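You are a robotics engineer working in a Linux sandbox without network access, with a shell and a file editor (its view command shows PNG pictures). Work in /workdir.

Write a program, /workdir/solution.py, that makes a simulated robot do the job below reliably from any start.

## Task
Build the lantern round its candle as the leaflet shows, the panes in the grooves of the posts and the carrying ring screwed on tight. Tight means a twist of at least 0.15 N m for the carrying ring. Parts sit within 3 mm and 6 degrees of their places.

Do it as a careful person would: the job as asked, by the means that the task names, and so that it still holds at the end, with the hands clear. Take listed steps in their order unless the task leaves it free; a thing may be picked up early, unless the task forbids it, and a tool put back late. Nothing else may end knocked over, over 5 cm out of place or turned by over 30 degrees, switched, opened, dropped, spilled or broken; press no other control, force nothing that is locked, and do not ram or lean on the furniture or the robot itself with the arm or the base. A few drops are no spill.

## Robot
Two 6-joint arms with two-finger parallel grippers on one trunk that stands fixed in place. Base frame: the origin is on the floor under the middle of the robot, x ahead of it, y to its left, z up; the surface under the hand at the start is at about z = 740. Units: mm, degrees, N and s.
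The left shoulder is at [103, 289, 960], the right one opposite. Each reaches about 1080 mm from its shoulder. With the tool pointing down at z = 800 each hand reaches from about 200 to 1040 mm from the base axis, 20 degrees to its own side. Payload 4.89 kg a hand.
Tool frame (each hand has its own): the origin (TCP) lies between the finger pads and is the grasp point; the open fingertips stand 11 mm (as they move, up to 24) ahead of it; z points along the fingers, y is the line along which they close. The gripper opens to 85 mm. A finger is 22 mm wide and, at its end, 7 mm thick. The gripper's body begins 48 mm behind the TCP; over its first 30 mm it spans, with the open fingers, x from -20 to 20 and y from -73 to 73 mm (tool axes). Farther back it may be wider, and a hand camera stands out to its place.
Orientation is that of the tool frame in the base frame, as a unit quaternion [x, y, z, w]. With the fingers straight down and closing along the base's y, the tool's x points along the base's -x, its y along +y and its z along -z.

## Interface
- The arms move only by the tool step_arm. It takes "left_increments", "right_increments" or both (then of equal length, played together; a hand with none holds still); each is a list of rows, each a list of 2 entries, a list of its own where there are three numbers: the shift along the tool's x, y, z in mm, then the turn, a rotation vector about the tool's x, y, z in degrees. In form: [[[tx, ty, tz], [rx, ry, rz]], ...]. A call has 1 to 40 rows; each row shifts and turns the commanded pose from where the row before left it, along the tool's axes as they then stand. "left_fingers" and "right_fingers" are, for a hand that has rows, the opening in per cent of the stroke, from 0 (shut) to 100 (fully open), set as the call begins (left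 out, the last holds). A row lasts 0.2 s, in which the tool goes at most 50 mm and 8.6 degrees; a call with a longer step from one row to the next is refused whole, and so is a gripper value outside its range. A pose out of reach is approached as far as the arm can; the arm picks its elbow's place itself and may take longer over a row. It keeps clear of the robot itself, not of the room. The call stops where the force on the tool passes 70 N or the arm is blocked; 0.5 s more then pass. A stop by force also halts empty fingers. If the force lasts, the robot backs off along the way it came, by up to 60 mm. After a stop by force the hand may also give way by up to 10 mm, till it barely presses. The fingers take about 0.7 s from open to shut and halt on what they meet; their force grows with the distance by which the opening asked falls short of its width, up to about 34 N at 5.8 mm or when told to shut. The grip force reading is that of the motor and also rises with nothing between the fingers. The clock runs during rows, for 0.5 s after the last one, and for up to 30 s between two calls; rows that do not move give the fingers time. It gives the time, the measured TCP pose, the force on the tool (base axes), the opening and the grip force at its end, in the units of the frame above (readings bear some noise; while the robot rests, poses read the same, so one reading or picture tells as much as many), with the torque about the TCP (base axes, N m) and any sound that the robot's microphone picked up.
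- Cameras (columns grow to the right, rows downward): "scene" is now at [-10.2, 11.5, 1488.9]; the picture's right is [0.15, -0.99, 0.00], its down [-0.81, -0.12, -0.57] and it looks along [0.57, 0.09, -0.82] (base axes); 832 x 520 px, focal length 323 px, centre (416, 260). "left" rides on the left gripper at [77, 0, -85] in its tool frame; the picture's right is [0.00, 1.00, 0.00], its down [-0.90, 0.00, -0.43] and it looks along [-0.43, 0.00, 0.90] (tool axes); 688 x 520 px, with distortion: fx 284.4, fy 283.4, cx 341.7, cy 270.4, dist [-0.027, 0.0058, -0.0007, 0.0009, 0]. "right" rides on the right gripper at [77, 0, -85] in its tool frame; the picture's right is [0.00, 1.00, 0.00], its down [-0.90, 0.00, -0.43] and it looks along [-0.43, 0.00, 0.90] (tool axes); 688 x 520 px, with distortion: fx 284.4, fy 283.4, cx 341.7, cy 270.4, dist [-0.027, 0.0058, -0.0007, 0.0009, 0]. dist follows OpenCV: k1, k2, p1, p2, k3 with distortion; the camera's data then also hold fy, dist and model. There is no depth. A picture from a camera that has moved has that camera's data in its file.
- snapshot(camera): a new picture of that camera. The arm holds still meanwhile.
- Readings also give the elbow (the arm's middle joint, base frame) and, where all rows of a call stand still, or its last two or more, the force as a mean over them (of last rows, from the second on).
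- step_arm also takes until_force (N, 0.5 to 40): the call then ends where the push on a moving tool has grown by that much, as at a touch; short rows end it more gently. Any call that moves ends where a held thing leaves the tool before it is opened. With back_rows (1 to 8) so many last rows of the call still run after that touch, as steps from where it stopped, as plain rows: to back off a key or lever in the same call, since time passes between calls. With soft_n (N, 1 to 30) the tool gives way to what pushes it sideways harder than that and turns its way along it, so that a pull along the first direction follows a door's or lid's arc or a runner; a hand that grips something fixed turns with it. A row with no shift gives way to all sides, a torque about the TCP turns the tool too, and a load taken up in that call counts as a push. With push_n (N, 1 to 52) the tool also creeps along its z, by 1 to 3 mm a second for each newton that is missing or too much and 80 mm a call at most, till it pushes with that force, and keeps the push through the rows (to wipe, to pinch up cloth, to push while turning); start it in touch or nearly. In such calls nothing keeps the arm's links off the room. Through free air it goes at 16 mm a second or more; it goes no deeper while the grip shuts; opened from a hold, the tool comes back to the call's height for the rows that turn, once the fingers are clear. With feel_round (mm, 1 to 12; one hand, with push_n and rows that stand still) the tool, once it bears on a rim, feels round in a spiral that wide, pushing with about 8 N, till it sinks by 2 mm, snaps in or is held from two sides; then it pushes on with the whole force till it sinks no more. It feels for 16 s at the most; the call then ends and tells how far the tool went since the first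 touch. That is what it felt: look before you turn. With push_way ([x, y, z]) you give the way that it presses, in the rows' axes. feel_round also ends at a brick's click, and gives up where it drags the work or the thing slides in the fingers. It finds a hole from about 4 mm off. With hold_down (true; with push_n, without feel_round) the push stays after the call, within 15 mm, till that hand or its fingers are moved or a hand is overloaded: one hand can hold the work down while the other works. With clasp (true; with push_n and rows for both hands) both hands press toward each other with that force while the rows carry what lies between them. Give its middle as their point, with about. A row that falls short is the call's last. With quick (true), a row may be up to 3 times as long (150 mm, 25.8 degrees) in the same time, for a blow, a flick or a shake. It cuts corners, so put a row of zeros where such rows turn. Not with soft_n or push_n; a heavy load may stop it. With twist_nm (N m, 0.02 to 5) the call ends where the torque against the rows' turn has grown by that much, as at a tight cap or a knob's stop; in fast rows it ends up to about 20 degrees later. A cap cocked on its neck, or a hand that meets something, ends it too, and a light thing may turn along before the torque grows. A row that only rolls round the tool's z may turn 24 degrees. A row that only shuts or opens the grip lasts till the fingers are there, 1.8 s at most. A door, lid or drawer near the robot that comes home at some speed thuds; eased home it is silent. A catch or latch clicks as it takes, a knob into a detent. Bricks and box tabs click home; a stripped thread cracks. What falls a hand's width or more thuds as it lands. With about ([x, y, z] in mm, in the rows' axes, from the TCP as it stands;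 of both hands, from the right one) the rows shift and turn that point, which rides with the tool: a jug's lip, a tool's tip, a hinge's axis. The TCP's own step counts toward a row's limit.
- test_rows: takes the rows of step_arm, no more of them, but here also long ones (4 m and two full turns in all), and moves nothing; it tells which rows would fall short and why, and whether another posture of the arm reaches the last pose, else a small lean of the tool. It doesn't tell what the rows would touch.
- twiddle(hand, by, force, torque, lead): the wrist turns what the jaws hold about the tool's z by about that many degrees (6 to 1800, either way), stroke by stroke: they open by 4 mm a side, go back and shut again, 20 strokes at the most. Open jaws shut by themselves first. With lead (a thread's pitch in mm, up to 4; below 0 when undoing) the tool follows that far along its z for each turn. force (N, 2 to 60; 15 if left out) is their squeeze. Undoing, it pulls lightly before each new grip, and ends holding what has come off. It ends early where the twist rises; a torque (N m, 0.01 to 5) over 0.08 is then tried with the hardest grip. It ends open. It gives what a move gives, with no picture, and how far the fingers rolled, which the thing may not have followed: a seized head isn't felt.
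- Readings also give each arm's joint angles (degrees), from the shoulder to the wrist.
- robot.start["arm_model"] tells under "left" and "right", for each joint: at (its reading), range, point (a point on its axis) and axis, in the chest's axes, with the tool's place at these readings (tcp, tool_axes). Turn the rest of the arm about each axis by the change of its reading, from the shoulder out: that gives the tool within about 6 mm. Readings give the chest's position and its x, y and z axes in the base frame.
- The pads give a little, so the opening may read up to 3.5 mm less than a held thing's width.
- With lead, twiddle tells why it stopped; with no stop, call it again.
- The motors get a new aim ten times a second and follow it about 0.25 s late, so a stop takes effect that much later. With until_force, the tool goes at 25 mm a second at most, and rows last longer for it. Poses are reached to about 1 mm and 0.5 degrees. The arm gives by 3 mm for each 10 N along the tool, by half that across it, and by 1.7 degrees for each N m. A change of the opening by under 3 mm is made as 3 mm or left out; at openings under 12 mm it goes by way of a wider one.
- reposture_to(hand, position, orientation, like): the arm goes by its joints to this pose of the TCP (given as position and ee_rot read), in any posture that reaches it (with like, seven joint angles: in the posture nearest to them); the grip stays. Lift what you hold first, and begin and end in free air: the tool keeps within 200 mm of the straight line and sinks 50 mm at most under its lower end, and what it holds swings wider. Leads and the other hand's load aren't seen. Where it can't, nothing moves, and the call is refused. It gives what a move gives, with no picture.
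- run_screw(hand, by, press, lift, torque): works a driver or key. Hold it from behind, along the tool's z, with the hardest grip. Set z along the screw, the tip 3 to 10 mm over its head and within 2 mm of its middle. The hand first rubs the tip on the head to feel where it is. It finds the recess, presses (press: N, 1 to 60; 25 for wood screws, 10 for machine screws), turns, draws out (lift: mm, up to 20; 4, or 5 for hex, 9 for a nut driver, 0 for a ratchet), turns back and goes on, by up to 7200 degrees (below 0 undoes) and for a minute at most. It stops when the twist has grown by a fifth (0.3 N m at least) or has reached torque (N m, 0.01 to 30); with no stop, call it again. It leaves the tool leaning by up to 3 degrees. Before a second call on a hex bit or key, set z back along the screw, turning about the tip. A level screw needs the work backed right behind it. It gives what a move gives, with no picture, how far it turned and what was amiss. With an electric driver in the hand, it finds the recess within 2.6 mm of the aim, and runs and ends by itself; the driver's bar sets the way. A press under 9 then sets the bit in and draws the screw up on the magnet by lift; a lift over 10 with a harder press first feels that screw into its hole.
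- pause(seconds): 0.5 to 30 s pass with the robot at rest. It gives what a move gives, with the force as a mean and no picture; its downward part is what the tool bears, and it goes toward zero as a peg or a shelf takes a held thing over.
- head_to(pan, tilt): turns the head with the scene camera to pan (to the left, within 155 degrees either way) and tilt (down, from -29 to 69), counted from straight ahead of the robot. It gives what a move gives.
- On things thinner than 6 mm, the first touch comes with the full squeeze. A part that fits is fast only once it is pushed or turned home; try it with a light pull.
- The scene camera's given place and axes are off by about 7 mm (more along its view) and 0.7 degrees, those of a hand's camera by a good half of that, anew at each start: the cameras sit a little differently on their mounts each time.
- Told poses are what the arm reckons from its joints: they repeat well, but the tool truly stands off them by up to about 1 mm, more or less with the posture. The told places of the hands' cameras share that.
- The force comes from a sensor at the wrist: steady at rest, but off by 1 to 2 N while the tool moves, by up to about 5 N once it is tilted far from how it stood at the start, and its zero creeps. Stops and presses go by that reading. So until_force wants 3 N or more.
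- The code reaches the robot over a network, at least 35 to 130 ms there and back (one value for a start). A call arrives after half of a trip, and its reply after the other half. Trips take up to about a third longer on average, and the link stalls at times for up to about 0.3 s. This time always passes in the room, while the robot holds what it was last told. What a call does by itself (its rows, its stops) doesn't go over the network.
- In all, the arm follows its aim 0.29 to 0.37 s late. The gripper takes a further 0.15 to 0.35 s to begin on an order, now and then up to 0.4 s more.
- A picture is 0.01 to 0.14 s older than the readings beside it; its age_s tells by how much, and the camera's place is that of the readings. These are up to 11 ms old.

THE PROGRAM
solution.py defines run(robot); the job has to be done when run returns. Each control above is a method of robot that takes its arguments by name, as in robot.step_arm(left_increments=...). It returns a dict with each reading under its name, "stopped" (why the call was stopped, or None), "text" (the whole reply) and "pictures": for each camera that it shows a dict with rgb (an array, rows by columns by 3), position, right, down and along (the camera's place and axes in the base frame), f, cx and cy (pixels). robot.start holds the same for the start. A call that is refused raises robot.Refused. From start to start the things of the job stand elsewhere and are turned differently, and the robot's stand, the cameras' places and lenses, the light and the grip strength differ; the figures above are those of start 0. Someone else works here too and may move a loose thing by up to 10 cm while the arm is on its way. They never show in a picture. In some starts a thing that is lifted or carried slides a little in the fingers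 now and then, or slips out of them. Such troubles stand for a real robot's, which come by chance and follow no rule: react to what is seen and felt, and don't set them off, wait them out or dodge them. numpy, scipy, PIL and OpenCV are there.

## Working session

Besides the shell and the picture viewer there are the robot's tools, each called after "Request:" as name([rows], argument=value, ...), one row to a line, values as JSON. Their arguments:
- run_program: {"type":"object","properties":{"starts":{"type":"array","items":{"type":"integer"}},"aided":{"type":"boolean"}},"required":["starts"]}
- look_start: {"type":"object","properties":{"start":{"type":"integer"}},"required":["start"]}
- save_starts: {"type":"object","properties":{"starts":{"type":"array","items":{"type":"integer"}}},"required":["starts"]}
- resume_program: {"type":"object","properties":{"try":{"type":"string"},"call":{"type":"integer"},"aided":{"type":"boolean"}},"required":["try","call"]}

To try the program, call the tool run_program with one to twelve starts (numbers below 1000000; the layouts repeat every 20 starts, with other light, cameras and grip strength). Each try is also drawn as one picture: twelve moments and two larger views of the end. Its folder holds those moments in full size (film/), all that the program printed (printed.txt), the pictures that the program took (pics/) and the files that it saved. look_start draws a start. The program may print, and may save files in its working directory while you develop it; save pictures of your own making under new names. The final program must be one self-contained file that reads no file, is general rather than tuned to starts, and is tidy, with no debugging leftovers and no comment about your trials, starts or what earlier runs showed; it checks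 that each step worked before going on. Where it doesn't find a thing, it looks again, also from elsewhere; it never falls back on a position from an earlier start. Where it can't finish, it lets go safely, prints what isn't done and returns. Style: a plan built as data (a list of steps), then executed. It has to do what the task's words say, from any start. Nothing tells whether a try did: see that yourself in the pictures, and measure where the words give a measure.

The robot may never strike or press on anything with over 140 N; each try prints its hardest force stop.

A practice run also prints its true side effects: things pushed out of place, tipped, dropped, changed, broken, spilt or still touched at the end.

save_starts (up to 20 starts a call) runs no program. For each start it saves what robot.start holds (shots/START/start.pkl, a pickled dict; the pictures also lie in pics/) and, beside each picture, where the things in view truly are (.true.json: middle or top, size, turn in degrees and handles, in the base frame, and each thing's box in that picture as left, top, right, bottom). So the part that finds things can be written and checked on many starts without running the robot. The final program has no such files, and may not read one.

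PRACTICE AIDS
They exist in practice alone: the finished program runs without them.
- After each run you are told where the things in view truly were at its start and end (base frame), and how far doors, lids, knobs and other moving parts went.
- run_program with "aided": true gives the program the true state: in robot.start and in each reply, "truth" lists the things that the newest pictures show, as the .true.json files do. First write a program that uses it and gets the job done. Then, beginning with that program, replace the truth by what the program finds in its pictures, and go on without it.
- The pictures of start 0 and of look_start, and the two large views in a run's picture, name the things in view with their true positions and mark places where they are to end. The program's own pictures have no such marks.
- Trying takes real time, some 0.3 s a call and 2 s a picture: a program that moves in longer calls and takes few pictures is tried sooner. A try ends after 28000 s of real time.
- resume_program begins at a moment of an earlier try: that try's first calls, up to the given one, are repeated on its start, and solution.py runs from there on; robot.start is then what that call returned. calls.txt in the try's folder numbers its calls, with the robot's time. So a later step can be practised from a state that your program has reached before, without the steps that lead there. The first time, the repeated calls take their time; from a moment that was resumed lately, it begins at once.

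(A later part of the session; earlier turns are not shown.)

```bash
cd /workdir; cat src/e_bench.py
```

```text
# ---------------------------------------------------------------- the bench: what is where

class Bench:
    def __init__(self, robot):
        self.robot, self.readings = robot, robot.start
        self.arms = [Arm(self, 'left'), Arm(self, 'right')]
        self.head, self.wary = Camera(), False
        self.table = box((400, 1000), (-600, 600), (715, 740))
        self.base, self.leaflet = Thing('base', BASE), Thing('leaflet', LEAFLET)
        posts, panes = Thing('post holder', POST_HOLDER), Thing('pane holder', PANE_HOLDER)
        self.holders = {POST: posts, PANE: panes}
        self.things = [
            self.leaflet, posts, panes, self.base,
            Thing('roof', ROOF), Thing('candle', CANDLE), Thing('vent hood', HOOD),
            Thing('carrying ring', RING, KINDS[RING].rests[1]),
            *[Thing('post', POST, slot, support=posts, slack=SLOTTED[POST]) for slot in SLOTS[POST]],
            *[Thing('pane', PANE, slot, support=panes, slack=SLOTTED[PANE]) for slot in SLOTS[PANE]]]
        for thing in self.things:
            thing.pose = shift(z=self.level) @ thing.pose

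    def call(self, control, **arguments):
        try:
            reply = getattr(self.robot, control)(**arguments)
        except self.robot.Refused as refusal:
            raise Trouble(f'{control} was refused: {refusal}') from None
        if 'left_position' in reply:
            self.readings = reply
        return reply

    @property
    def level(self):
        return self.table[2, 3] + self.table[2, 2]

    def known(self, *but):
        return [thing for thing in self.things if thing.found and thing not in but]

    def riders(self, thing):
        """What stands in or on a thing."""
        on_it = [other for other in self.things if other.support is thing]
        return on_it + [rider for other in on_it for rider in self.riders(other)]

    def obstacles(self, arm, ignore=()):
        """Boxes round all that the arm has to keep off. The other arm, if ignored, counts as parked."""
        low, high = corners(self.table).min(0), corners(self.table).max(0)
        room = [shift(z=-1.5) @ self.table,
                box((high[0] + 40, high[0] + 200), (-1500, 1500), (0, 2000)),
                box((0, 1500), (high[1] + 250, high[1] + 400), (0, 2000)),
                box((low[0], 1500), (-1500, low[1] - 100), (0, 950))]
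        if self.wary:
            room += [shift(z=LITTER - 20) @ self.table, self.base.pose @ centred(150, 150, (0, 290))]
        things = [grown(thing.boxes, 12 if thing.shape is LEAFLET else 0)
                  for thing in self.known(arm.load, *ignore)]
        other = arm.other.body(arm.other.parking[0] if arm.other in ignore else arm.other.pose)
        return np.vstack([room, *things, grown(other, 8)])

    # ---- pictures

    def picture(self, arm=None):
        """A new picture from a hand's camera or from the head's."""
        name = arm.name if arm else 'scene'
        data = self.call('snapshot', camera=name)['pictures'][name]
        covers = []
        for each in self.arms:
            body = each.body(each.pose)
            covers += [grown(body[6:-1], 2.5)] if each is arm else [grown(body[:6], -13), grown(body[6:], 4)]
        return Picture(data, arm.camera if arm else self.head, np.vstack(covers), self.bare_table)

    def bare_table(self, eye):
        spots = moved(self.table, np.c_[RANDOM.uniform(-0.93, 0.93, (3000, 2)), np.ones(3000)])
        for thing in self.known():
            spots = spots[~behind(grown(thing.boxes, 6), eye, spots)]
        return spots

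    def viewpoint(self, arm, points, distance, yaw=None, lean=0, subject=(), keep_off=()):
        """A tool pose near the one described from which the camera has the points in sight."""
        yaw = heading(np.cross(arm.aim[:3, 1], UP)) if yaw is None else yaw
        options = list(itertools.product(range(-180, 180, 20), (-20, 0, 15, 30, 45, 60), (0, 30, 70, 120)))
        poses = np.array([shift(*points.mean(0)) @ turn(z=yaw + swing) @ DOWN @ turn(y=-tilt - 14)
                          @ shift(z=-distance - extra) @ turn(y=14) @ shift(*-CAMERA[:3, 3])
                          for swing, tilt, extra in options])
        costs = np.array([abs(swing) / 2 + 2 * abs(tilt - lean) + extra for swing, tilt, extra in options])
        clear = np.flatnonzero(arm.room(poses, STROKE, keep_off=keep_off) > 22)
        if not len(clear):
            raise Trouble(f'the {arm.name} hand finds no place to look from')
        covers = np.vstack([keep_off[0] if len(keep_off) else arm.other.body(arm.other.pose),
                            *[thing.boxes for thing in self.known(*subject)]])
        best = clear[np.argsort(costs[clear])[:40]]
        hidden = np.array([behind(covers, (pose @ CAMERA)[:3, 3], points).mean() for pose in poses[best]])
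        return poses[best[np.argmin(costs[best] + 250 * hidden)]]

    def look(self, arm, thing, distance, yaw=None, lean=0):
        points = moved(thing.pose, thing.shape.skin[0][:40])
        arm.travel(self.viewpoint(arm, points, distance, yaw, lean, [thing]), STROKE)
        return self.picture(arm)

    # ---- finding and checking

    def move(self, thing, pose):
        """Notes a thing's new pose, and that of whatever it bears."""
        for rider in self.riders(thing):
            rider.pose = pose @ inverse(thing.pose) @ rider.pose
        thing.pose = pose

    def in_view(self, thing, pictures):
        """The share of a thing's near side that the best of the pictures should show."""
        at, normal, _ = (values[:150] for values in thing.shape.skin)
        at, normal = moved(thing.pose, at), normal @ thing.pose[:3, :3].T
        return max(in_sight(picture, at[(normal * (picture.eye - at)).sum(1) > 0], self.known(thing)).mean()
                   for picture in pictures)

    def candidates(self, thing, pictures, rests, tumbled=False):
        """The poses in which the pictures may show a thing, with what it bears, each with its marks."""
        riders = self.riders(thing)
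        shape = together(thing, riders) if riders else thing.shape
        others = self.known(thing, *riders)
        slack = TUMBLED if tumbled else PROPPED if shape is LEAFLET else STANDING
        for pose in search(pictures, shape, rests, others, self.table, tumbled):
            trial = Thing(thing.name, shape, pose, slack=slack)
            fit(pictures, [trial], [Freedom(trial, slack, trial.pivot)], others)
            yield trial, agreement(pictures, trial, others)

    def adopt(self, thing, trial):
        self.move(thing, least_turned(trial.pose @ thing.shape.alike, thing.pose))
        thing.slack, thing.support = trial.slack, trial.support
        for each in (thing, *self.riders(thing)):
            each.found = True

    def confirm(self, thing, pictures, slack=None):
        """Measures a thing near its known pose; tells whether it is there."""
        pose, marks = measure(pictures, thing, self.known(thing), slack)
        if marks.worst > 0.5:
            self.move(thing, pose)
        return marks.worst > 0.5

    def locate(self, thing, pictures):
        """Measures a thing where it was, and if it shows badly there, looks for it all over the pictures."""
        trials = []
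        if thing.found:
            pose, marks = measure(pictures, thing, self.known(thing))
            trials.append((replace(thing, pose=pose), marks))
        if not trials or marks.worst < 0.72 and not thing.support:
            trials += self.candidates(thing, pictures, [shift(*-thing.pose[:2, 3], -self.level) @ thing.pose])
        trial, marks = max(trials, key=lambda entry: entry[1].merit, default=(None, Marks()))
        if marks.worst > 0.48:
            self.adopt(thing, trial)
        return marks.worst > 0.48

    def review(self, pictures, *but):
        """Checks every loose thing that the pictures show well, and finds those that have moved."""
        for thing in self.known(*[arm.load for arm in self.arms], *but):
            if not thing.support and self.in_view(thing, pictures) > 0.6:
                self.locate(thing, pictures)

    def homes(self, part):
        """The part as it would stand in each free slot of its holder."""
        holder = self.holders.get(part.shape)
        for slot in SLOTS.get(part.shape, ()):
            pose = holder.pose @ slot
            if all(length((other.pose @ shift(*other.foot) - pose)[:3, 3]) > 10 for other in self.riders(holder)):
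                yield replace(part, pose=pose, support=holder, slack=SLOTTED[part.shape])

    def free_spots(self, part):
        """A few spots of the table with room round them, near the part but away from where it lies."""
        spots = moved(self.table, np.c_[RANDOM.uniform(-0.8, 0.8, (400, 2)), np.ones(400)])
        spots = nudge(np.pad(spots, ((0, 0), (0, 3))))
        room = clearance(spots[:, None] @ centred(2, 2, (0, 200)), np.vstack([each.boxes for each in self.known(part)]),
                         part.shape.radius + 110)
        way = length((spots[:, :3, 3] - part.middle)[:, :2])
        fine = (room > part.shape.radius + 10) & (way > 50)
        return spots[fine][np.argsort((way + np.abs(spots[:, 0, 3] - 480) - 8 * room)[fine])[:24:4]]

    def views(self, thing, points, distance, angles):
        """Pictures of the points from several sides, taken by the nearest free hand."""
        arm = min((arm for arm in self.arms if not arm.load), key=lambda arm: length(arm.shoulder - points.mean(0)))
        arm.other.park()
        pictures = []
        for yaw, lean in angles:
            arm.travel(self.viewpoint(arm, points, distance, yaw, lean, [thing]), STROKE)
            pictures.append(self.picture(arm))
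        return pictures

    def hunt(self, thing, hints=()):
        """Finds a lost thing: first round the spot where it last was, then anywhere on the table."""
        rests = KINDS[thing.shape].rests if thing.shape in KINDS else [UPRIGHT]
        last = np.clip(moved(inverse(self.table), thing.middle[None]), (-0.8, -0.8, 4), (0.8, 0.8, 4))
        spot = moved(self.table, last) + circle(70, 0, 12)
        near = self.views(thing, spot, 370, [(0, 0), (70, 30), (-70, 30)])
        for pictures in itertools.chain([near], ([picture] for picture in self.sweep())):
            others = self.known(thing, *self.riders(thing))
            trials = [(replace(hint, pose=pose), marks) for hint in (*hints, *self.homes(thing))
                      for pose, marks in [measure(pictures, hint, others)]]
            trials += self.candidates(thing, pictures, rests)
            if thing.shape in KINDS and max((marks.worst for _, marks in trials), default=0) < 0.75:
                for floor in {0, *[round(hint.pose[2, 3] - self.level) for hint in hints if hint.pose[2, 3] > self.level + 200]}:
                    trials += self.candidates(thing, pictures, shift(z=floor) @ [*rests, UPRIGHT], tumbled=True)
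            for trial, marks in sorted(trials, key=lambda entry: -entry[1].merit)[:2]:
                if marks.worst > 0.35:
                    close = self.views(thing, moved(trial.pose, trial.shape.skin[0][:40]), 270, [(30, 15), (-60, 30)])
                    trial.pose, marks = measure(close + pictures, trial, others)
                    if marks.worst > 0.55:
                        self.adopt(thing, trial)
                        return
        raise Stuck(f'the {thing.name} is not found')

    def sweep(self):
        """Pictures of the whole table: from the head, then from the hands, place by place."""
        for arm in self.arms:
            arm.park()
        yield self.picture()
        for x, y in [(-0.4, -0.2), (-0.4, 0.3), (-0.5, -0.6), (0.3, 0.1), (-0.5, 0.7), (0.3, -0.5), (0.3, 0.6)]:
            yield from self.views(None, moved(self.table, np.array([[x, y, 1.0]])), 420, [(0, 0)])

    def measure_table(self, picture):
        green = cv2.morphologyEx((picture.materials[GREEN] > 0.6).astype(np.uint8), cv2.MORPH_OPEN, np.ones((7, 7)))
        _, labels, stats, _ = cv2.connectedComponentsWithStats(green)
        if len(stats) < 2:
            raise Trouble('the table is not seen')
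        pixels = np.argwhere(labels == 1 + stats[1:, cv2.CC_STAT_AREA].argmax())[::5, ::-1]
        low, high = np.percentile(picture.on_level(pixels, self.level), (0.05, 99.95), axis=0)
        self.table = box((low[0] + 18, high[0]), (low[1], high[1]), (self.level - 25, self.level))

    def calibrate(self, arm):
        """Finds where a hand's camera truly sits, from views all round the base."""
        base, pictures = self.base, []
        arm.other.park()
        overview = self.look(arm, base, 400, 0)
        if not self.locate(base, [overview]):
            raise Trouble('the base is not where it was seen')
        for distance, yaw, lean in ((200, 0, 0), (200, -45, 30), (170, -100, 0), (290, -100, 30),
                                    (170, 60, 30), (290, 110, 0)):
            pictures.append(self.look(arm, base, distance, yaw * arm.side, lean))
            if len(pictures) == 1:
                self.confirm(base, pictures, (4, 4, 5, 0.3, 0.3, 2))
            fit(pictures, [base], [Freedom(base, (4, 4, 2, 0.3, 0.3, 2), base.pose), Freedom(arm.camera, (4, 0.5))],
                self.known(), 9.0)
        fit(pictures, [base], [Freedom(base, (4, 4, 2, 0.2, 0.2, 2), base.pose), Freedom(arm.camera, (6, 1)),
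                               *[Freedom(picture, (0.4, 0.05)) for picture in pictures]], self.known(), 2.0)
        if sorted(agreement([picture], base, self.known()).worst for picture in pictures)[1] < 0.6:
            arm.camera.pose = np.eye(4)
            raise Trouble(f'the views of the base from the {arm.name} hand disagree')
        return base.pose, overview

    def survey(self):
        """Finds all things, and the true places of the cameras."""
        for arm in self.arms:
            arm.park()
        self.call('head_to', pan=0, tilt=55)
        scene = self.picture()
        self.measure_table(scene)
        missing = [thing for thing in self.things if not thing.support]
        for picture in itertools.chain([scene], self.sweep()):
            missing = [thing for thing in missing if not self.locate(thing, [picture])]
            if not missing:
                break
        if not self.base.found:
            raise Trouble('the base is not found')
        places, overviews = zip(*[self.calibrate(arm) for arm in self.arms])
        middle = swept(*places, [0.5])[0]
        for arm, place in zip(self.arms, places):
            arm.camera.offset = shift(*(middle - place)[:3, 3])
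            arm.aim = arm.camera.offset @ arm.aim
        rise = shift(z=middle[2, 3] - self.level)
        self.table = rise @ self.table
        for thing in self.known():
            thing.pose = rise @ thing.pose
        self.base.pose = middle
        self.review(overviews, self.base)
        sure = [thing for thing in self.known() if thing.shape in (BASE, ROOF, CANDLE, POST_HOLDER, HOOD)]
        for reach in (12.0, 3.0):
            fit([scene], sure, [Freedom(self.head, (7, 0.7))], self.known(), reach)
        self.measure_table(scene)
        for thing in self.known():
            if not thing.support and (thing.shape is LEAFLET or self.in_view(thing, overviews) <= 0.6):
                self.locate(thing, [scene])
```

```bash
cd /workdir; head -c 29000 src/f_job.py
```

```text
# ---------------------------------------------------------------- the plan

@dataclass(eq=False)
class Step:
    title: str
    shape: Shape
    seat: Shape          # the part that its place is measured from
    place: np.ndarray
    screwed: bool = False


POST_PLACES = {'far right': (50, -50), 'near right': (-50, -50), 'far left': (50, 50), 'near left': (-50, 50)}
PANE_PLACES = {'right': 180, 'far': -90, 'near': 90, 'left': 0}
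PLAN = [
    Step('set the candle in the ring of the base', CANDLE, BASE, shift(z=26)),
    *[Step(f'stand the {name} post in its socket', POST, BASE, shift(x, y, 14))
      for name, (x, y) in POST_PLACES.items()],
    *[Step(f'slide the {name} pane down its grooves', PANE, BASE, turn(z=spin) @ shift(0, 50, 26))
      for name, spin in PANE_PLACES.items()],
    Step('set the roof on the posts', ROOF, BASE, shift(z=166.5)),
    Step('put the vent hood over the stud', HOOD, ROOF, shift(z=58)),
    Step('screw the carrying ring on tight', RING, ROOF, shift(z=69), screwed=True),
]
PATIENCE = 8      # troubles borne in one step
HOVER = 32.0      # how far over the rim of its place a part is carried and looked at
LIFT = 50.0       # how far a part is lifted straight from where it lay
THREAD = 4.0      # how far the ring stands over its place before it is turned
TIGHT = 0.27      # N m
# Where to aim a part, along and across the fingers' faces, try after try.
PROBES = [(0, 0), (0, 1.5), (0, -1.5), (1.5, 0), (-1.5, 0), (1.8, 1.8), (-1.8, -1.8), (1.8, -1.8), (-1.8, 1.8),
          (0, 3), (0, -3), (3.2, 0), (-3.2, 0)]


# ---------------------------------------------------------------- handling parts

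@dataclass
class Carry:
    """Which arm takes which part, how, and to what pose."""
    arm: Arm
    part: Thing
    grip: Grip
    goal: np.ndarray = None

    @property
    def kind(self):
        return KINDS[self.part.shape]

    @property
    def opening(self):
        return min(STROKE, self.grip.width + self.kind.gape)

    def gaps(self, tools, lift=0.0):
        """The hand's least clearance at each tool pose: shut, open, drawn back and lifted."""
        ignore = [self.part, self.arm.other]
        gaps = self.arm.room(tools, self.grip.width, ignore=ignore)
        for poses in (tools, tools @ shift(z=-self.kind.reach), shift(z=lift / 2) @ tools, shift(z=lift) @ tools):
            fine = gaps > 0
            gaps[fine] = np.minimum(gaps[fine], self.arm.room(poses[fine], self.opening, ignore=ignore))
        return gaps


class Hands:
    """Takes parts up, passes them from hand to hand and lowers them."""

    def __init__(self, bench):
        self.bench, self.carry, self.misses = bench, None, []

    @property
    def holding(self):
        return self.carry is not None and self.carry.arm.load is not None

    # ---- choosing how

    def takes(self, part, width=None):
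        """The ways to take a part as it lies, each with its cost, the easiest first."""
        if self.holding and self.carry.part is part:
            grip = replace(self.carry.grip, pose=inverse(self.carry.arm.hold))
            return [(0, replace(self.carry, grip=grip))] if width in (None, grip.width) else []
        ways, all_grips = [], KINDS[part.shape].grips
        for arm, size in itertools.product(self.bench.arms, {width or grip.width for grip in all_grips}):
            choices = [grip for grip in all_grips if grip.width == size and (part.pose @ grip.pose)[2, 2] < 0.3]
            tools = part.pose @ np.reshape([grip.pose for grip in choices], (-1, 4, 4))
            gaps = Carry(arm, part, Grip(UPRIGHT, size, 0)).gaps(tools, LIFT)
            costs = (np.abs(arm.posture(tools)[1]) / 4 + angle(tools[:, :3, 2], -UP) + 8 * np.maximum(0, 10 - gaps) + 200 * (gaps < 2)
                     + length(part.middle - arm.shoulder) / 4)
            for missed in [tool for other, tool in self.misses if other is arm and len(tools)]:
                costs += 200 * np.exp(-length(rotation_vector(inverse(missed) @ tools)) / 30)
            ways += [(cost + grip.cost, Carry(arm, part, grip))
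                     for cost, grip, gap in zip(costs, choices, gaps) if gap > 0.5]
        return sorted(ways, key=lambda way: way[0])

    def aim(self, carry, goals, depth):
        """The cost of the best of the goals for this grip, and that goal."""
        take, puts = carry.part.pose @ carry.grip.pose, goals @ carry.grip.pose
        gaps = np.full(len(puts), -99.0)
        downward = puts[:, 2, 2] < 0.1
        gaps[downward] = carry.gaps(puts[downward], depth + HOVER)
        costs = (length(rotation_vector(inverse(take) @ puts)) / 3 + length(puts[:, :3, 3] - take[:3, 3]) / 4
                 + np.abs(carry.arm.posture(puts)[1]) / 6 + 50 * (1 - np.abs(puts[:, 1, 1]))
                 + 8 * np.maximum(0, 10 - gaps) + np.where(gaps > 2, 0, np.inf))
        return costs.min(), goals[costs.argmin()]

    def choose(self, part, goals, depth, width=None):
        """The easiest way to take a part to one of the goals, or None."""
        best, least = None, np.inf
        for cost, carry in self.takes(part, width)[:120]:
            if cost < least:
                extra, goal = self.aim(carry, goals, depth)
                if cost + extra < least:
                    best, least = replace(carry, goal=goal), cost + extra
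        return best

    # ---- taking

    def sight(self, part, pictures):
        """Measures a part anew; it has to be about where it was."""
        bench, before, holder = self.bench, part.middle, part.support
        holder_seen = holder in bench.holders.values() and bench.locate(holder, pictures)
        if not bench.locate(part, pictures):
            lost = holder if holder in bench.holders.values() and not holder_seen else part
            lost.found = False
            raise Trouble(f'the {lost.name} is not where it was seen')
        if length(part.middle - before) > 12:
            raise Trouble(f'the {part.name} has moved')

    def approach(self, carry):
        """Looks at the part from above and from near, then stands before it with open fingers."""
        bench, arm, part, back = self.bench, carry.arm, carry.part, shift(z=-carry.kind.reach)
        near = part.pose @ carry.grip.pose @ back
        height = max(45, bench.level + 230 - near[2, 3])
        hovers = np.array([shift(z=height * share) @ near @ shift(0, aside, -extra)
                           for share, extra in ((1, 0), (0.6, 40), (0.3, 50), (0, 50), (0, 0)) for aside in (25, -25, 0)])
        arm.travel(hovers[np.minimum(arm.room(hovers, carry.opening, ignore=[arm.other]), 15).argmax()], carry.opening)
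        above = bench.picture(arm)
        self.sight(part, [above])
        bench.review([above], part, part.support, bench.base, bench.leaflet)
        arm.travel(part.pose @ carry.grip.pose @ back, until_force=10)
        self.sight(part, [above, bench.picture(arm)])
        arm.settle(part.pose @ carry.grip.pose @ back, np.array([0, 0, 15.0]))

    def grasp(self, carry):
        arm, part, grip = carry.arm, carry.part, carry.grip
        try:
            self.approach(carry)
            before, tool = arm.aim, part.pose @ grip.pose
            blocked = arm.feel(before @ shift(z=carry.kind.reach), 6) and length((arm.pose - tool)[:3, 3]) > 4
            seen = inverse(arm.pose) @ tool
            if not blocked:
                arm.grip(0)
            if blocked or abs(arm.opening - grip.width + 0.5) > 2.5:
                arm.grip(carry.opening)
                arm.line(before)
                raise Trouble(f'the fingers do not shut on the {part.name}')
        except Trouble:
            self.misses.append((arm, part.pose @ grip.pose))
            raise
        arm.hold = shift(seen[0, 3], 0, seen[2, 3]) @ turn(y=rotation_vector(seen)[1]) @ inverse(grip.pose)
        arm.load, arm.held_width, self.misses = part, arm.opening, []

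    def take(self, carry):
        arm, part, held = carry.arm, carry.part, self.holding
        self.carry = carry
        if not held:
            self.grasp(carry)
            way = part.pose[:3, 2] * np.sign(part.pose[2, 2]) if part.support else UP
            part.support = None
            arm.line(shift(*LIFT * way) @ arm.aim, 8.0)

    def let_go(self, carry):
        arm = carry.arm
        arm.load = None
        arm.grip(carry.opening)
        arm.line(arm.aim @ shift(z=-carry.kind.reach), 12.0)

    # ---- lowering

    def measure_load(self, arm, pictures, gripped, landmarks=()):
        """Sees how the part sits in the fingers. Small changes from how it was gripped count less."""
        bench, part, play = self.bench, arm.load, KINDS[arm.load.shape].play
        pose, marks = measure(pictures, part, bench.known(part), play, arm.pose)
        for swing in (4, 10, 10):
            if marks.worst < 0.6:
                wide = measure(pictures, replace(part, pose=pose), bench.known(part),
                               np.multiply(play, (4, 1, 2, 1, swing, 1)), arm.pose)
                pose, marks = wide if wide[1].merit > 1.3 * marks.merit else (pose, marks)
        part.pose = pose
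        fit(pictures, [*landmarks, part],
            [Freedom(part, play, arm.pose), *[Freedom(picture, (0.8, 0.1)) for picture in pictures]], bench.known(), 2.0)
        was = arm.pose @ gripped
        was = shift(z=part.middle[2] - moved(was, part.shape.middle[None])[0, 2]) @ was
        change = length(np.diff(moved(np.array([was, part.pose]), part.foot[None]), axis=0)).item()
        part.pose = swept(was, part.pose, [change ** 2 / (change ** 2 + 1.8 ** 2)])[0]
        arm.hold = inverse(arm.pose) @ part.pose

    def lower(self, carry, goal, probe, depth, proud):
        """Lowers the held part into goal. If it stays too proud it is lifted again. Tells whether it went in."""
        arm, kind = carry.arm, carry.kind
        home = goal @ inverse(arm.hold)
        across = unit(home[:3, 1] * (1, 1, 0))
        home = shift(*probe[0] * np.cross(UP, across) + probe[1] * across) @ home
        arm.line(shift(z=depth + 10) @ home, 12.0)
        arm.settle(shift(z=depth + 4) @ home, moved(arm.hold, carry.part.foot[None])[0])
        if not arm.feel(shift(z=-4 - min(depth, kind.mouth)) @ arm.aim, 3, 1.2):
            arm.feel(shift(z=home[2, 3] - 5 - arm.aim[2, 3]) @ arm.aim, kind.push, np.clip(depth / 6, 1, 5))
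        if arm.pose[2, 3] - home[2, 3] < proud:
            return True
        arm.line(shift(z=home[2, 3] + depth + HOVER - arm.aim[2, 3]) @ arm.aim, 8.0)
        return False

    def rests(self, part, goals):
        """Where a part can be set down, the handiest first: poses, how it rests there, and the straight way in.

        A part that has to lie is laid so that it can next be stood up or taken to the goals.
        """
        for home in self.bench.homes(part):
            yield home.pose[None], home, 18
        spots, loose = (self.bench.free_spots(part)[:, None] @ spun(30)).reshape(-1, 4, 4), Thing(part.name, part.shape)
        for rest in KINDS[part.shape].rests if part.shape is not PANE else ():
            places = spots @ rest
            if rest[2, 2] < 0.9 and goals is not None:
                yield places[[bool(self.choose(replace(part, pose=place), goals, 8)) for place in places]], loose, 8
            yield places, loose, 8
            goals = places

    def lay(self, part, goals=None):
        """Sets a part down where there is room round it, in the handiest way that can be managed."""
        bench = self.bench
        for places, home, depth in self.rests(part, goals):
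            carry = len(places) and self.choose(part, (places[:, None] @ part.shape.alike).reshape(-1, 4, 4), depth)
            if carry:
                break
        else:
            raise Stuck(f'the {part.name} cannot be reached where it lies')
        arm = carry.arm
        arm.other.park()
        self.take(carry)
        gripped = arm.hold
        for probe in PROBES:
            arm.travel(shift(z=depth + HOVER) @ carry.goal @ inverse(arm.hold))
            self.measure_load(arm, [bench.picture(arm)], gripped)
            if self.lower(carry, carry.goal, probe, depth, 6 if home.support else 15):
                break
        else:
            raise Trouble(f'the {part.name} cannot be set down')
        self.let_go(carry)
        part.pose, part.support, part.slack = carry.goal, home.support, home.slack
        self.sight(part, [bench.picture(arm)])

    def hand_over(self, part, goals, depth):
        """Takes a part as it lies and passes it to the other hand, in a grip that suits the goals."""
        bench = self.bench
        for _, giver in self.takes(part)[:12]:
            meeting = self.meeting(giver, goals, depth)
            if meeting:
                break
        else:
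            return False
        pose, taker = meeting
        self.take(giver)
        giver.arm.travel(pose @ inverse(giver.arm.hold))
        self.measure_load(giver.arm, [bench.picture(giver.arm)], giver.arm.hold)
        part.slack = TUMBLED
        self.grasp(taker)
        self.let_go(giver)
        self.carry = taker
        return True

    def meeting(self, giver, goals, depth):
        """A pose of the part in the air where the other hand can take it, and that hand's carry; or None."""
        bench, part, count = self.bench, giver.part, 1500
        poses = nudge(np.c_[RANDOM.uniform((380, -250, 300), (680, 250, 420), (count, 3)) + bench.level * UP,
                            Rotation.random(count, 0).as_rotvec(degrees=True)]) @ shift(*-part.shape.middle)
        tools = poses @ giver.grip.pose
        poses = poses[(tools[:, 2, 2] < 0.3) & (giver.gaps(tools) > 30)]
        ways = []
        for grip in [grip for grip in giver.kind.grips if grip.cost == 0]:
            taker = Carry(giver.arm.other, part, grip)
            if clearance(grip.pose @ hand_boxes(taker.opening), giver.grip.pose @ hand_boxes(giver.opening)) < 12:
                continue
            cost, taker.goal = self.aim(taker, goals, depth)
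            tools = poses @ grip.pose
            costs = (angle(tools[:, :3, 2], -UP) + np.abs(taker.arm.posture(tools)[1]) / 3
                     + length(rotation_vector(inverse(part.pose) @ poses)) / 2 + cost)
            fine = np.isfinite(costs) & (tools[:, 2, 2] < 0.3) & (taker.gaps(tools) > 30)
            ways += [(cost, pose, taker) for cost, pose in zip(costs[fine], poses[fine])]
        for _, pose, taker in sorted(ways, key=lambda way: way[0])[:100]:
            gives, takes = (np.array([pose @ carry.grip.pose @ shift(z=-back) for back in (0, carry.kind.reach + 45)])
                            for carry in (giver, taker))
            if clearance(taker.arm.body(takes, taker.opening), giver.arm.body(gives, giver.opening)).min() > 12:
                return pose, taker
        return None


# ---------------------------------------------------------------- the job

class Job:
    def __init__(self, robot):
        self.bench = Bench(robot)
        self.hands = Hands(self.bench)
        self.placed, self.lookout = {}, None

    def seat(self, step):
        return next(thing for thing in self.bench.things if thing.shape is step.seat)

    def places(self, step):
        """Every pose in which a part fills the step's place."""
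        return self.seat(step).pose @ step.place @ (spun(2) if step.screwed else step.shape.alike)

    def watch(self, carry):
        """Sets the free hand where its camera sees the lantern and the part coming in, or else aside."""
        bench, worker, watcher, kind = self.bench, carry.arm, carry.arm.other, carry.kind
        put, take = carry.goal @ carry.grip.pose, carry.part.pose @ carry.grip.pose
        over = shift(z=kind.depth + HOVER) @ put
        way = [over, put, put @ shift(z=-kind.reach)]
        if not worker.load:
            way += [take, take @ shift(z=-kind.reach), *swept(shift(z=60) @ take, over, [0.3, 0.6, 0.8])]
        keep_off = grown(worker.body(np.array(way), carry.opening), 10)
        if watcher.aim is self.lookout and watcher.room(watcher.aim[None], keep_off=keep_off)[0] > 22:
            return
        points = np.vstack([moved(bench.base.pose, rectangle(100, 100, z)) for z in (26, 170)]
                           + [carry.goal[:3, 3] + circle(12, kind.depth + HOVER, 8)])
        subject = [carry.part, *self.placed.values(), bench.base]
        worker.park()
        try:
            watcher.travel(bench.viewpoint(watcher, points, 290, -65 * watcher.side, 45, subject, keep_off), STROKE)
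            self.lookout = watcher.aim
        except Trouble:
            watcher.park()

    def look_at_lantern(self, arm, seat):
        """Pictures from both hands. Notes where the lantern stands if the seat has clearly shifted."""
        bench, base = self.bench, self.bench.base
        pictures, others = [bench.picture(arm), bench.picture(arm.other)], bench.known(seat)
        stays = agreement(pictures, seat, others)
        if stays.worst < 0.8 and bench.in_view(seat, pictures) > 0.15:
            pose, marks = measure(pictures, seat, others, STANDING, shift(*seat.middle))
            if max(marks.worst, stays.worst) < 0.45:
                base.found = False
                raise Trouble('the lantern is not where it was seen')
            way = length(moved(pose, seat.shape.points) - moved(seat.pose, seat.shape.points)).max()
            if marks.merit > 1.2 * stays.merit and way > 1.8:
                bench.move(base, pose @ inverse(seat.pose) @ base.pose)
        return pictures

    def fetch(self, step, part):
        """Gets the part into a grip that can set it in, changing its lie or the hand if need be."""
        hands, depth = self.hands, KINDS[step.shape].depth
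        goals = shift(z=THREAD) @ self.places(step)[::8] if step.screwed else self.places(step)
        for _ in range(4):
            carry = hands.choose(part, goals, depth, 7 if step.screwed else None)
            if carry:
                break
            if step.shape not in (PANE, POST) or not hands.hand_over(part, goals, depth):
                hands.lay(part, goals)
        else:
            raise Trouble(f'no grip on the {part.name} suits its place')
        if step.screwed:
            carry.goal = goals[np.abs(carry.arm.posture(goals @ carry.grip.pose)[1] + 130).argmin()]
        self.watch(carry)
        hands.take(carry)
        self.watch(carry)
        return carry

    def set_in(self, step, carry):
        arm, seat, depth = carry.arm, self.seat(step), carry.kind.depth
        place, gripped = inverse(seat.pose) @ carry.goal, arm.hold
        across = (carry.goal @ carry.grip.pose)[:3, 1]
        aside = 0.6 * across * (across @ (carry.goal - seat.pose)[:3, 3]) * (step.shape is PANE or step.shape is POST)
        for probe in PROBES:
            arm.travel(shift(*aside + UP * (depth + HOVER)) @ seat.pose @ place @ inverse(arm.hold))
            self.hands.measure_load(arm, self.look_at_lantern(arm, seat), gripped, [seat])
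            if self.hands.lower(carry, seat.pose @ place, probe, depth, np.clip(0.6 * depth, 2.4, 4)):
                return
        self.hands.lay(carry.part)
        raise Trouble(f'the {carry.part.name} does not go in')

    def screw(self, carry, seat):
        """Turns the ring down its thread by half turns, then tightens it."""
        arm, ring = carry.arm, carry.part

        def roll(degrees, pace, sink=0.0, **guard):
            shares = np.linspace(0, 1, int(abs(degrees) / pace) + 2)[1:]
            return arm.follow(np.array([arm.aim @ shift(z=sink * f) @ turn(z=degrees * f) for f in shares]), **guard)

        arm.load = None
        seated = roll(150 - arm.posture(arm.aim)[1], 12, 1.0, twist_nm=0.08)
        for _ in range(14):
            arm.grip(48)
            roll(-180 if arm.posture(arm.aim)[1] > 0 else 0, 22)
            loose = arm.reading('moment')[2]
            arm.grip(0)
            if seated or abs(arm.opening - carry.grip.width) > 3:
                break
            seated = roll(180, 10, twist_nm=0.08)
        twists = [0, 0, 0]
        while seated and len(twists) < 28 and twists[-1] < TIGHT and np.mean(twists[-4:]) < 0.8 * TIGHT:
            roll(3, 1.6, rest=2)
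            twists.append(arm.reading('moment')[2] - loose)
        ring.pose, ring.support, ring.slack = arm.pose @ arm.hold, seat if seated else None, TUMBLED
        return twists[-1] >= TIGHT or np.mean(twists[-4:]) >= 0.8 * TIGHT

    def seated(self, step, part):
        """The part as it would sit in the step's place."""
        return replace(part, pose=least_turned(self.places(step), part.pose), support=self.seat(step), slack=SEATED)

    def check(self, step, part, pictures):
        """Whether the part sits in its place: it shows there, and not much better anywhere near."""
        trial, others = self.seated(step, part), self.bench.known(part)
        there = measure(pictures, trial, others, reach=2.5)[1]
        near = measure(pictures, trial, others, TUMBLED, shift(*trial.middle))[1]
        if there.colours > 0.45 and there.outline > 0.3 and there.merit > 0.65 * near.merit:
            part.pose, part.support, part.slack = trial.pose, trial.support, trial.slack
            return True
        return False

    def do(self, step):
        self.find_lost(step)
        hands, seat = self.hands, self.seat(step)
        spare = [thing for thing in self.bench.things if thing.shape is step.shape and thing not in self.placed.values()]
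        part = hands.carry.part if hands.holding else min(
            spare, key=lambda thing: (thing.support not in (None, seat), length(thing.middle - seat.middle)))
        if part.support is not seat:
            carry = self.fetch(step, part)
            self.set_in(step, carry)
        elif step.screwed:
            carry = hands.choose(part, part.pose[None], 0, 7)
            if carry is None:
                raise Stuck(f'the {part.name} cannot be reached')
            hands.grasp(carry)
        else:
            self.placed[step] = part
            return
        tight = not step.screwed or self.screw(carry, seat)
        hands.let_go(carry)
        if not self.check(step, part, self.look_at_lantern(carry.arm, seat)):
            part.found = part.support is seat
            raise Trouble(f'the {part.name} is not seen in its place')
        if not tight:
            raise Trouble(f'the {part.name} is not tight')
        self.placed[step] = part

    def find_lost(self, step):
        """Finds whatever has been dropped or moved. A part may turn up in its place."""
        bench = self.bench
        for thing in bench.things:
            if not thing.found and thing is not bench.leaflet:
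                hints = [self.seated(step, thing)] if thing.shape is step.shape else []
                bench.wary = True
                try:
                    bench.hunt(thing, hints)
                finally:
                    bench.wary = False
                if hints and step.screwed and length(thing.middle - hints[0].middle) < THREAD + 2:
                    thing.support = self.seat(step)

    def persist(self, action, *arguments):
        """Tries an action till it works or the patience is used up; tells whether it worked."""
        patience = PATIENCE
        while patience > 0:
            try:
                action(*arguments)
                return True
            except Trouble as trouble:
                print(f'Trouble: {trouble}')
                patience -= trouble.weight
                for arm in self.bench.arms:
                    arm.rise()
        return False

    def stand_down(self):
        """Sets down what is still held and takes the hands out of the way."""
        if self.hands.holding:
            self.persist(self.hands.lay, self.hands.carry.part)
        for arm in self.bench.arms:
            self.persist(arm.park)


def run(robot):
    job = Job(robot)
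    if job.persist(job.bench.survey):
        execute(job)


def execute(job):
    for step in PLAN:
        if not job.persist(job.do, step):
            break
    job.stand_down()
    undone = [step.title for step in PLAN if step not in job.placed]
    print('Not done: ' + '; '.join(undone) if undone else 'The lantern is built.')
```

```bash
cd /workdir; tail -c +29001 src/f_job.py
```

```text
(no output)
```

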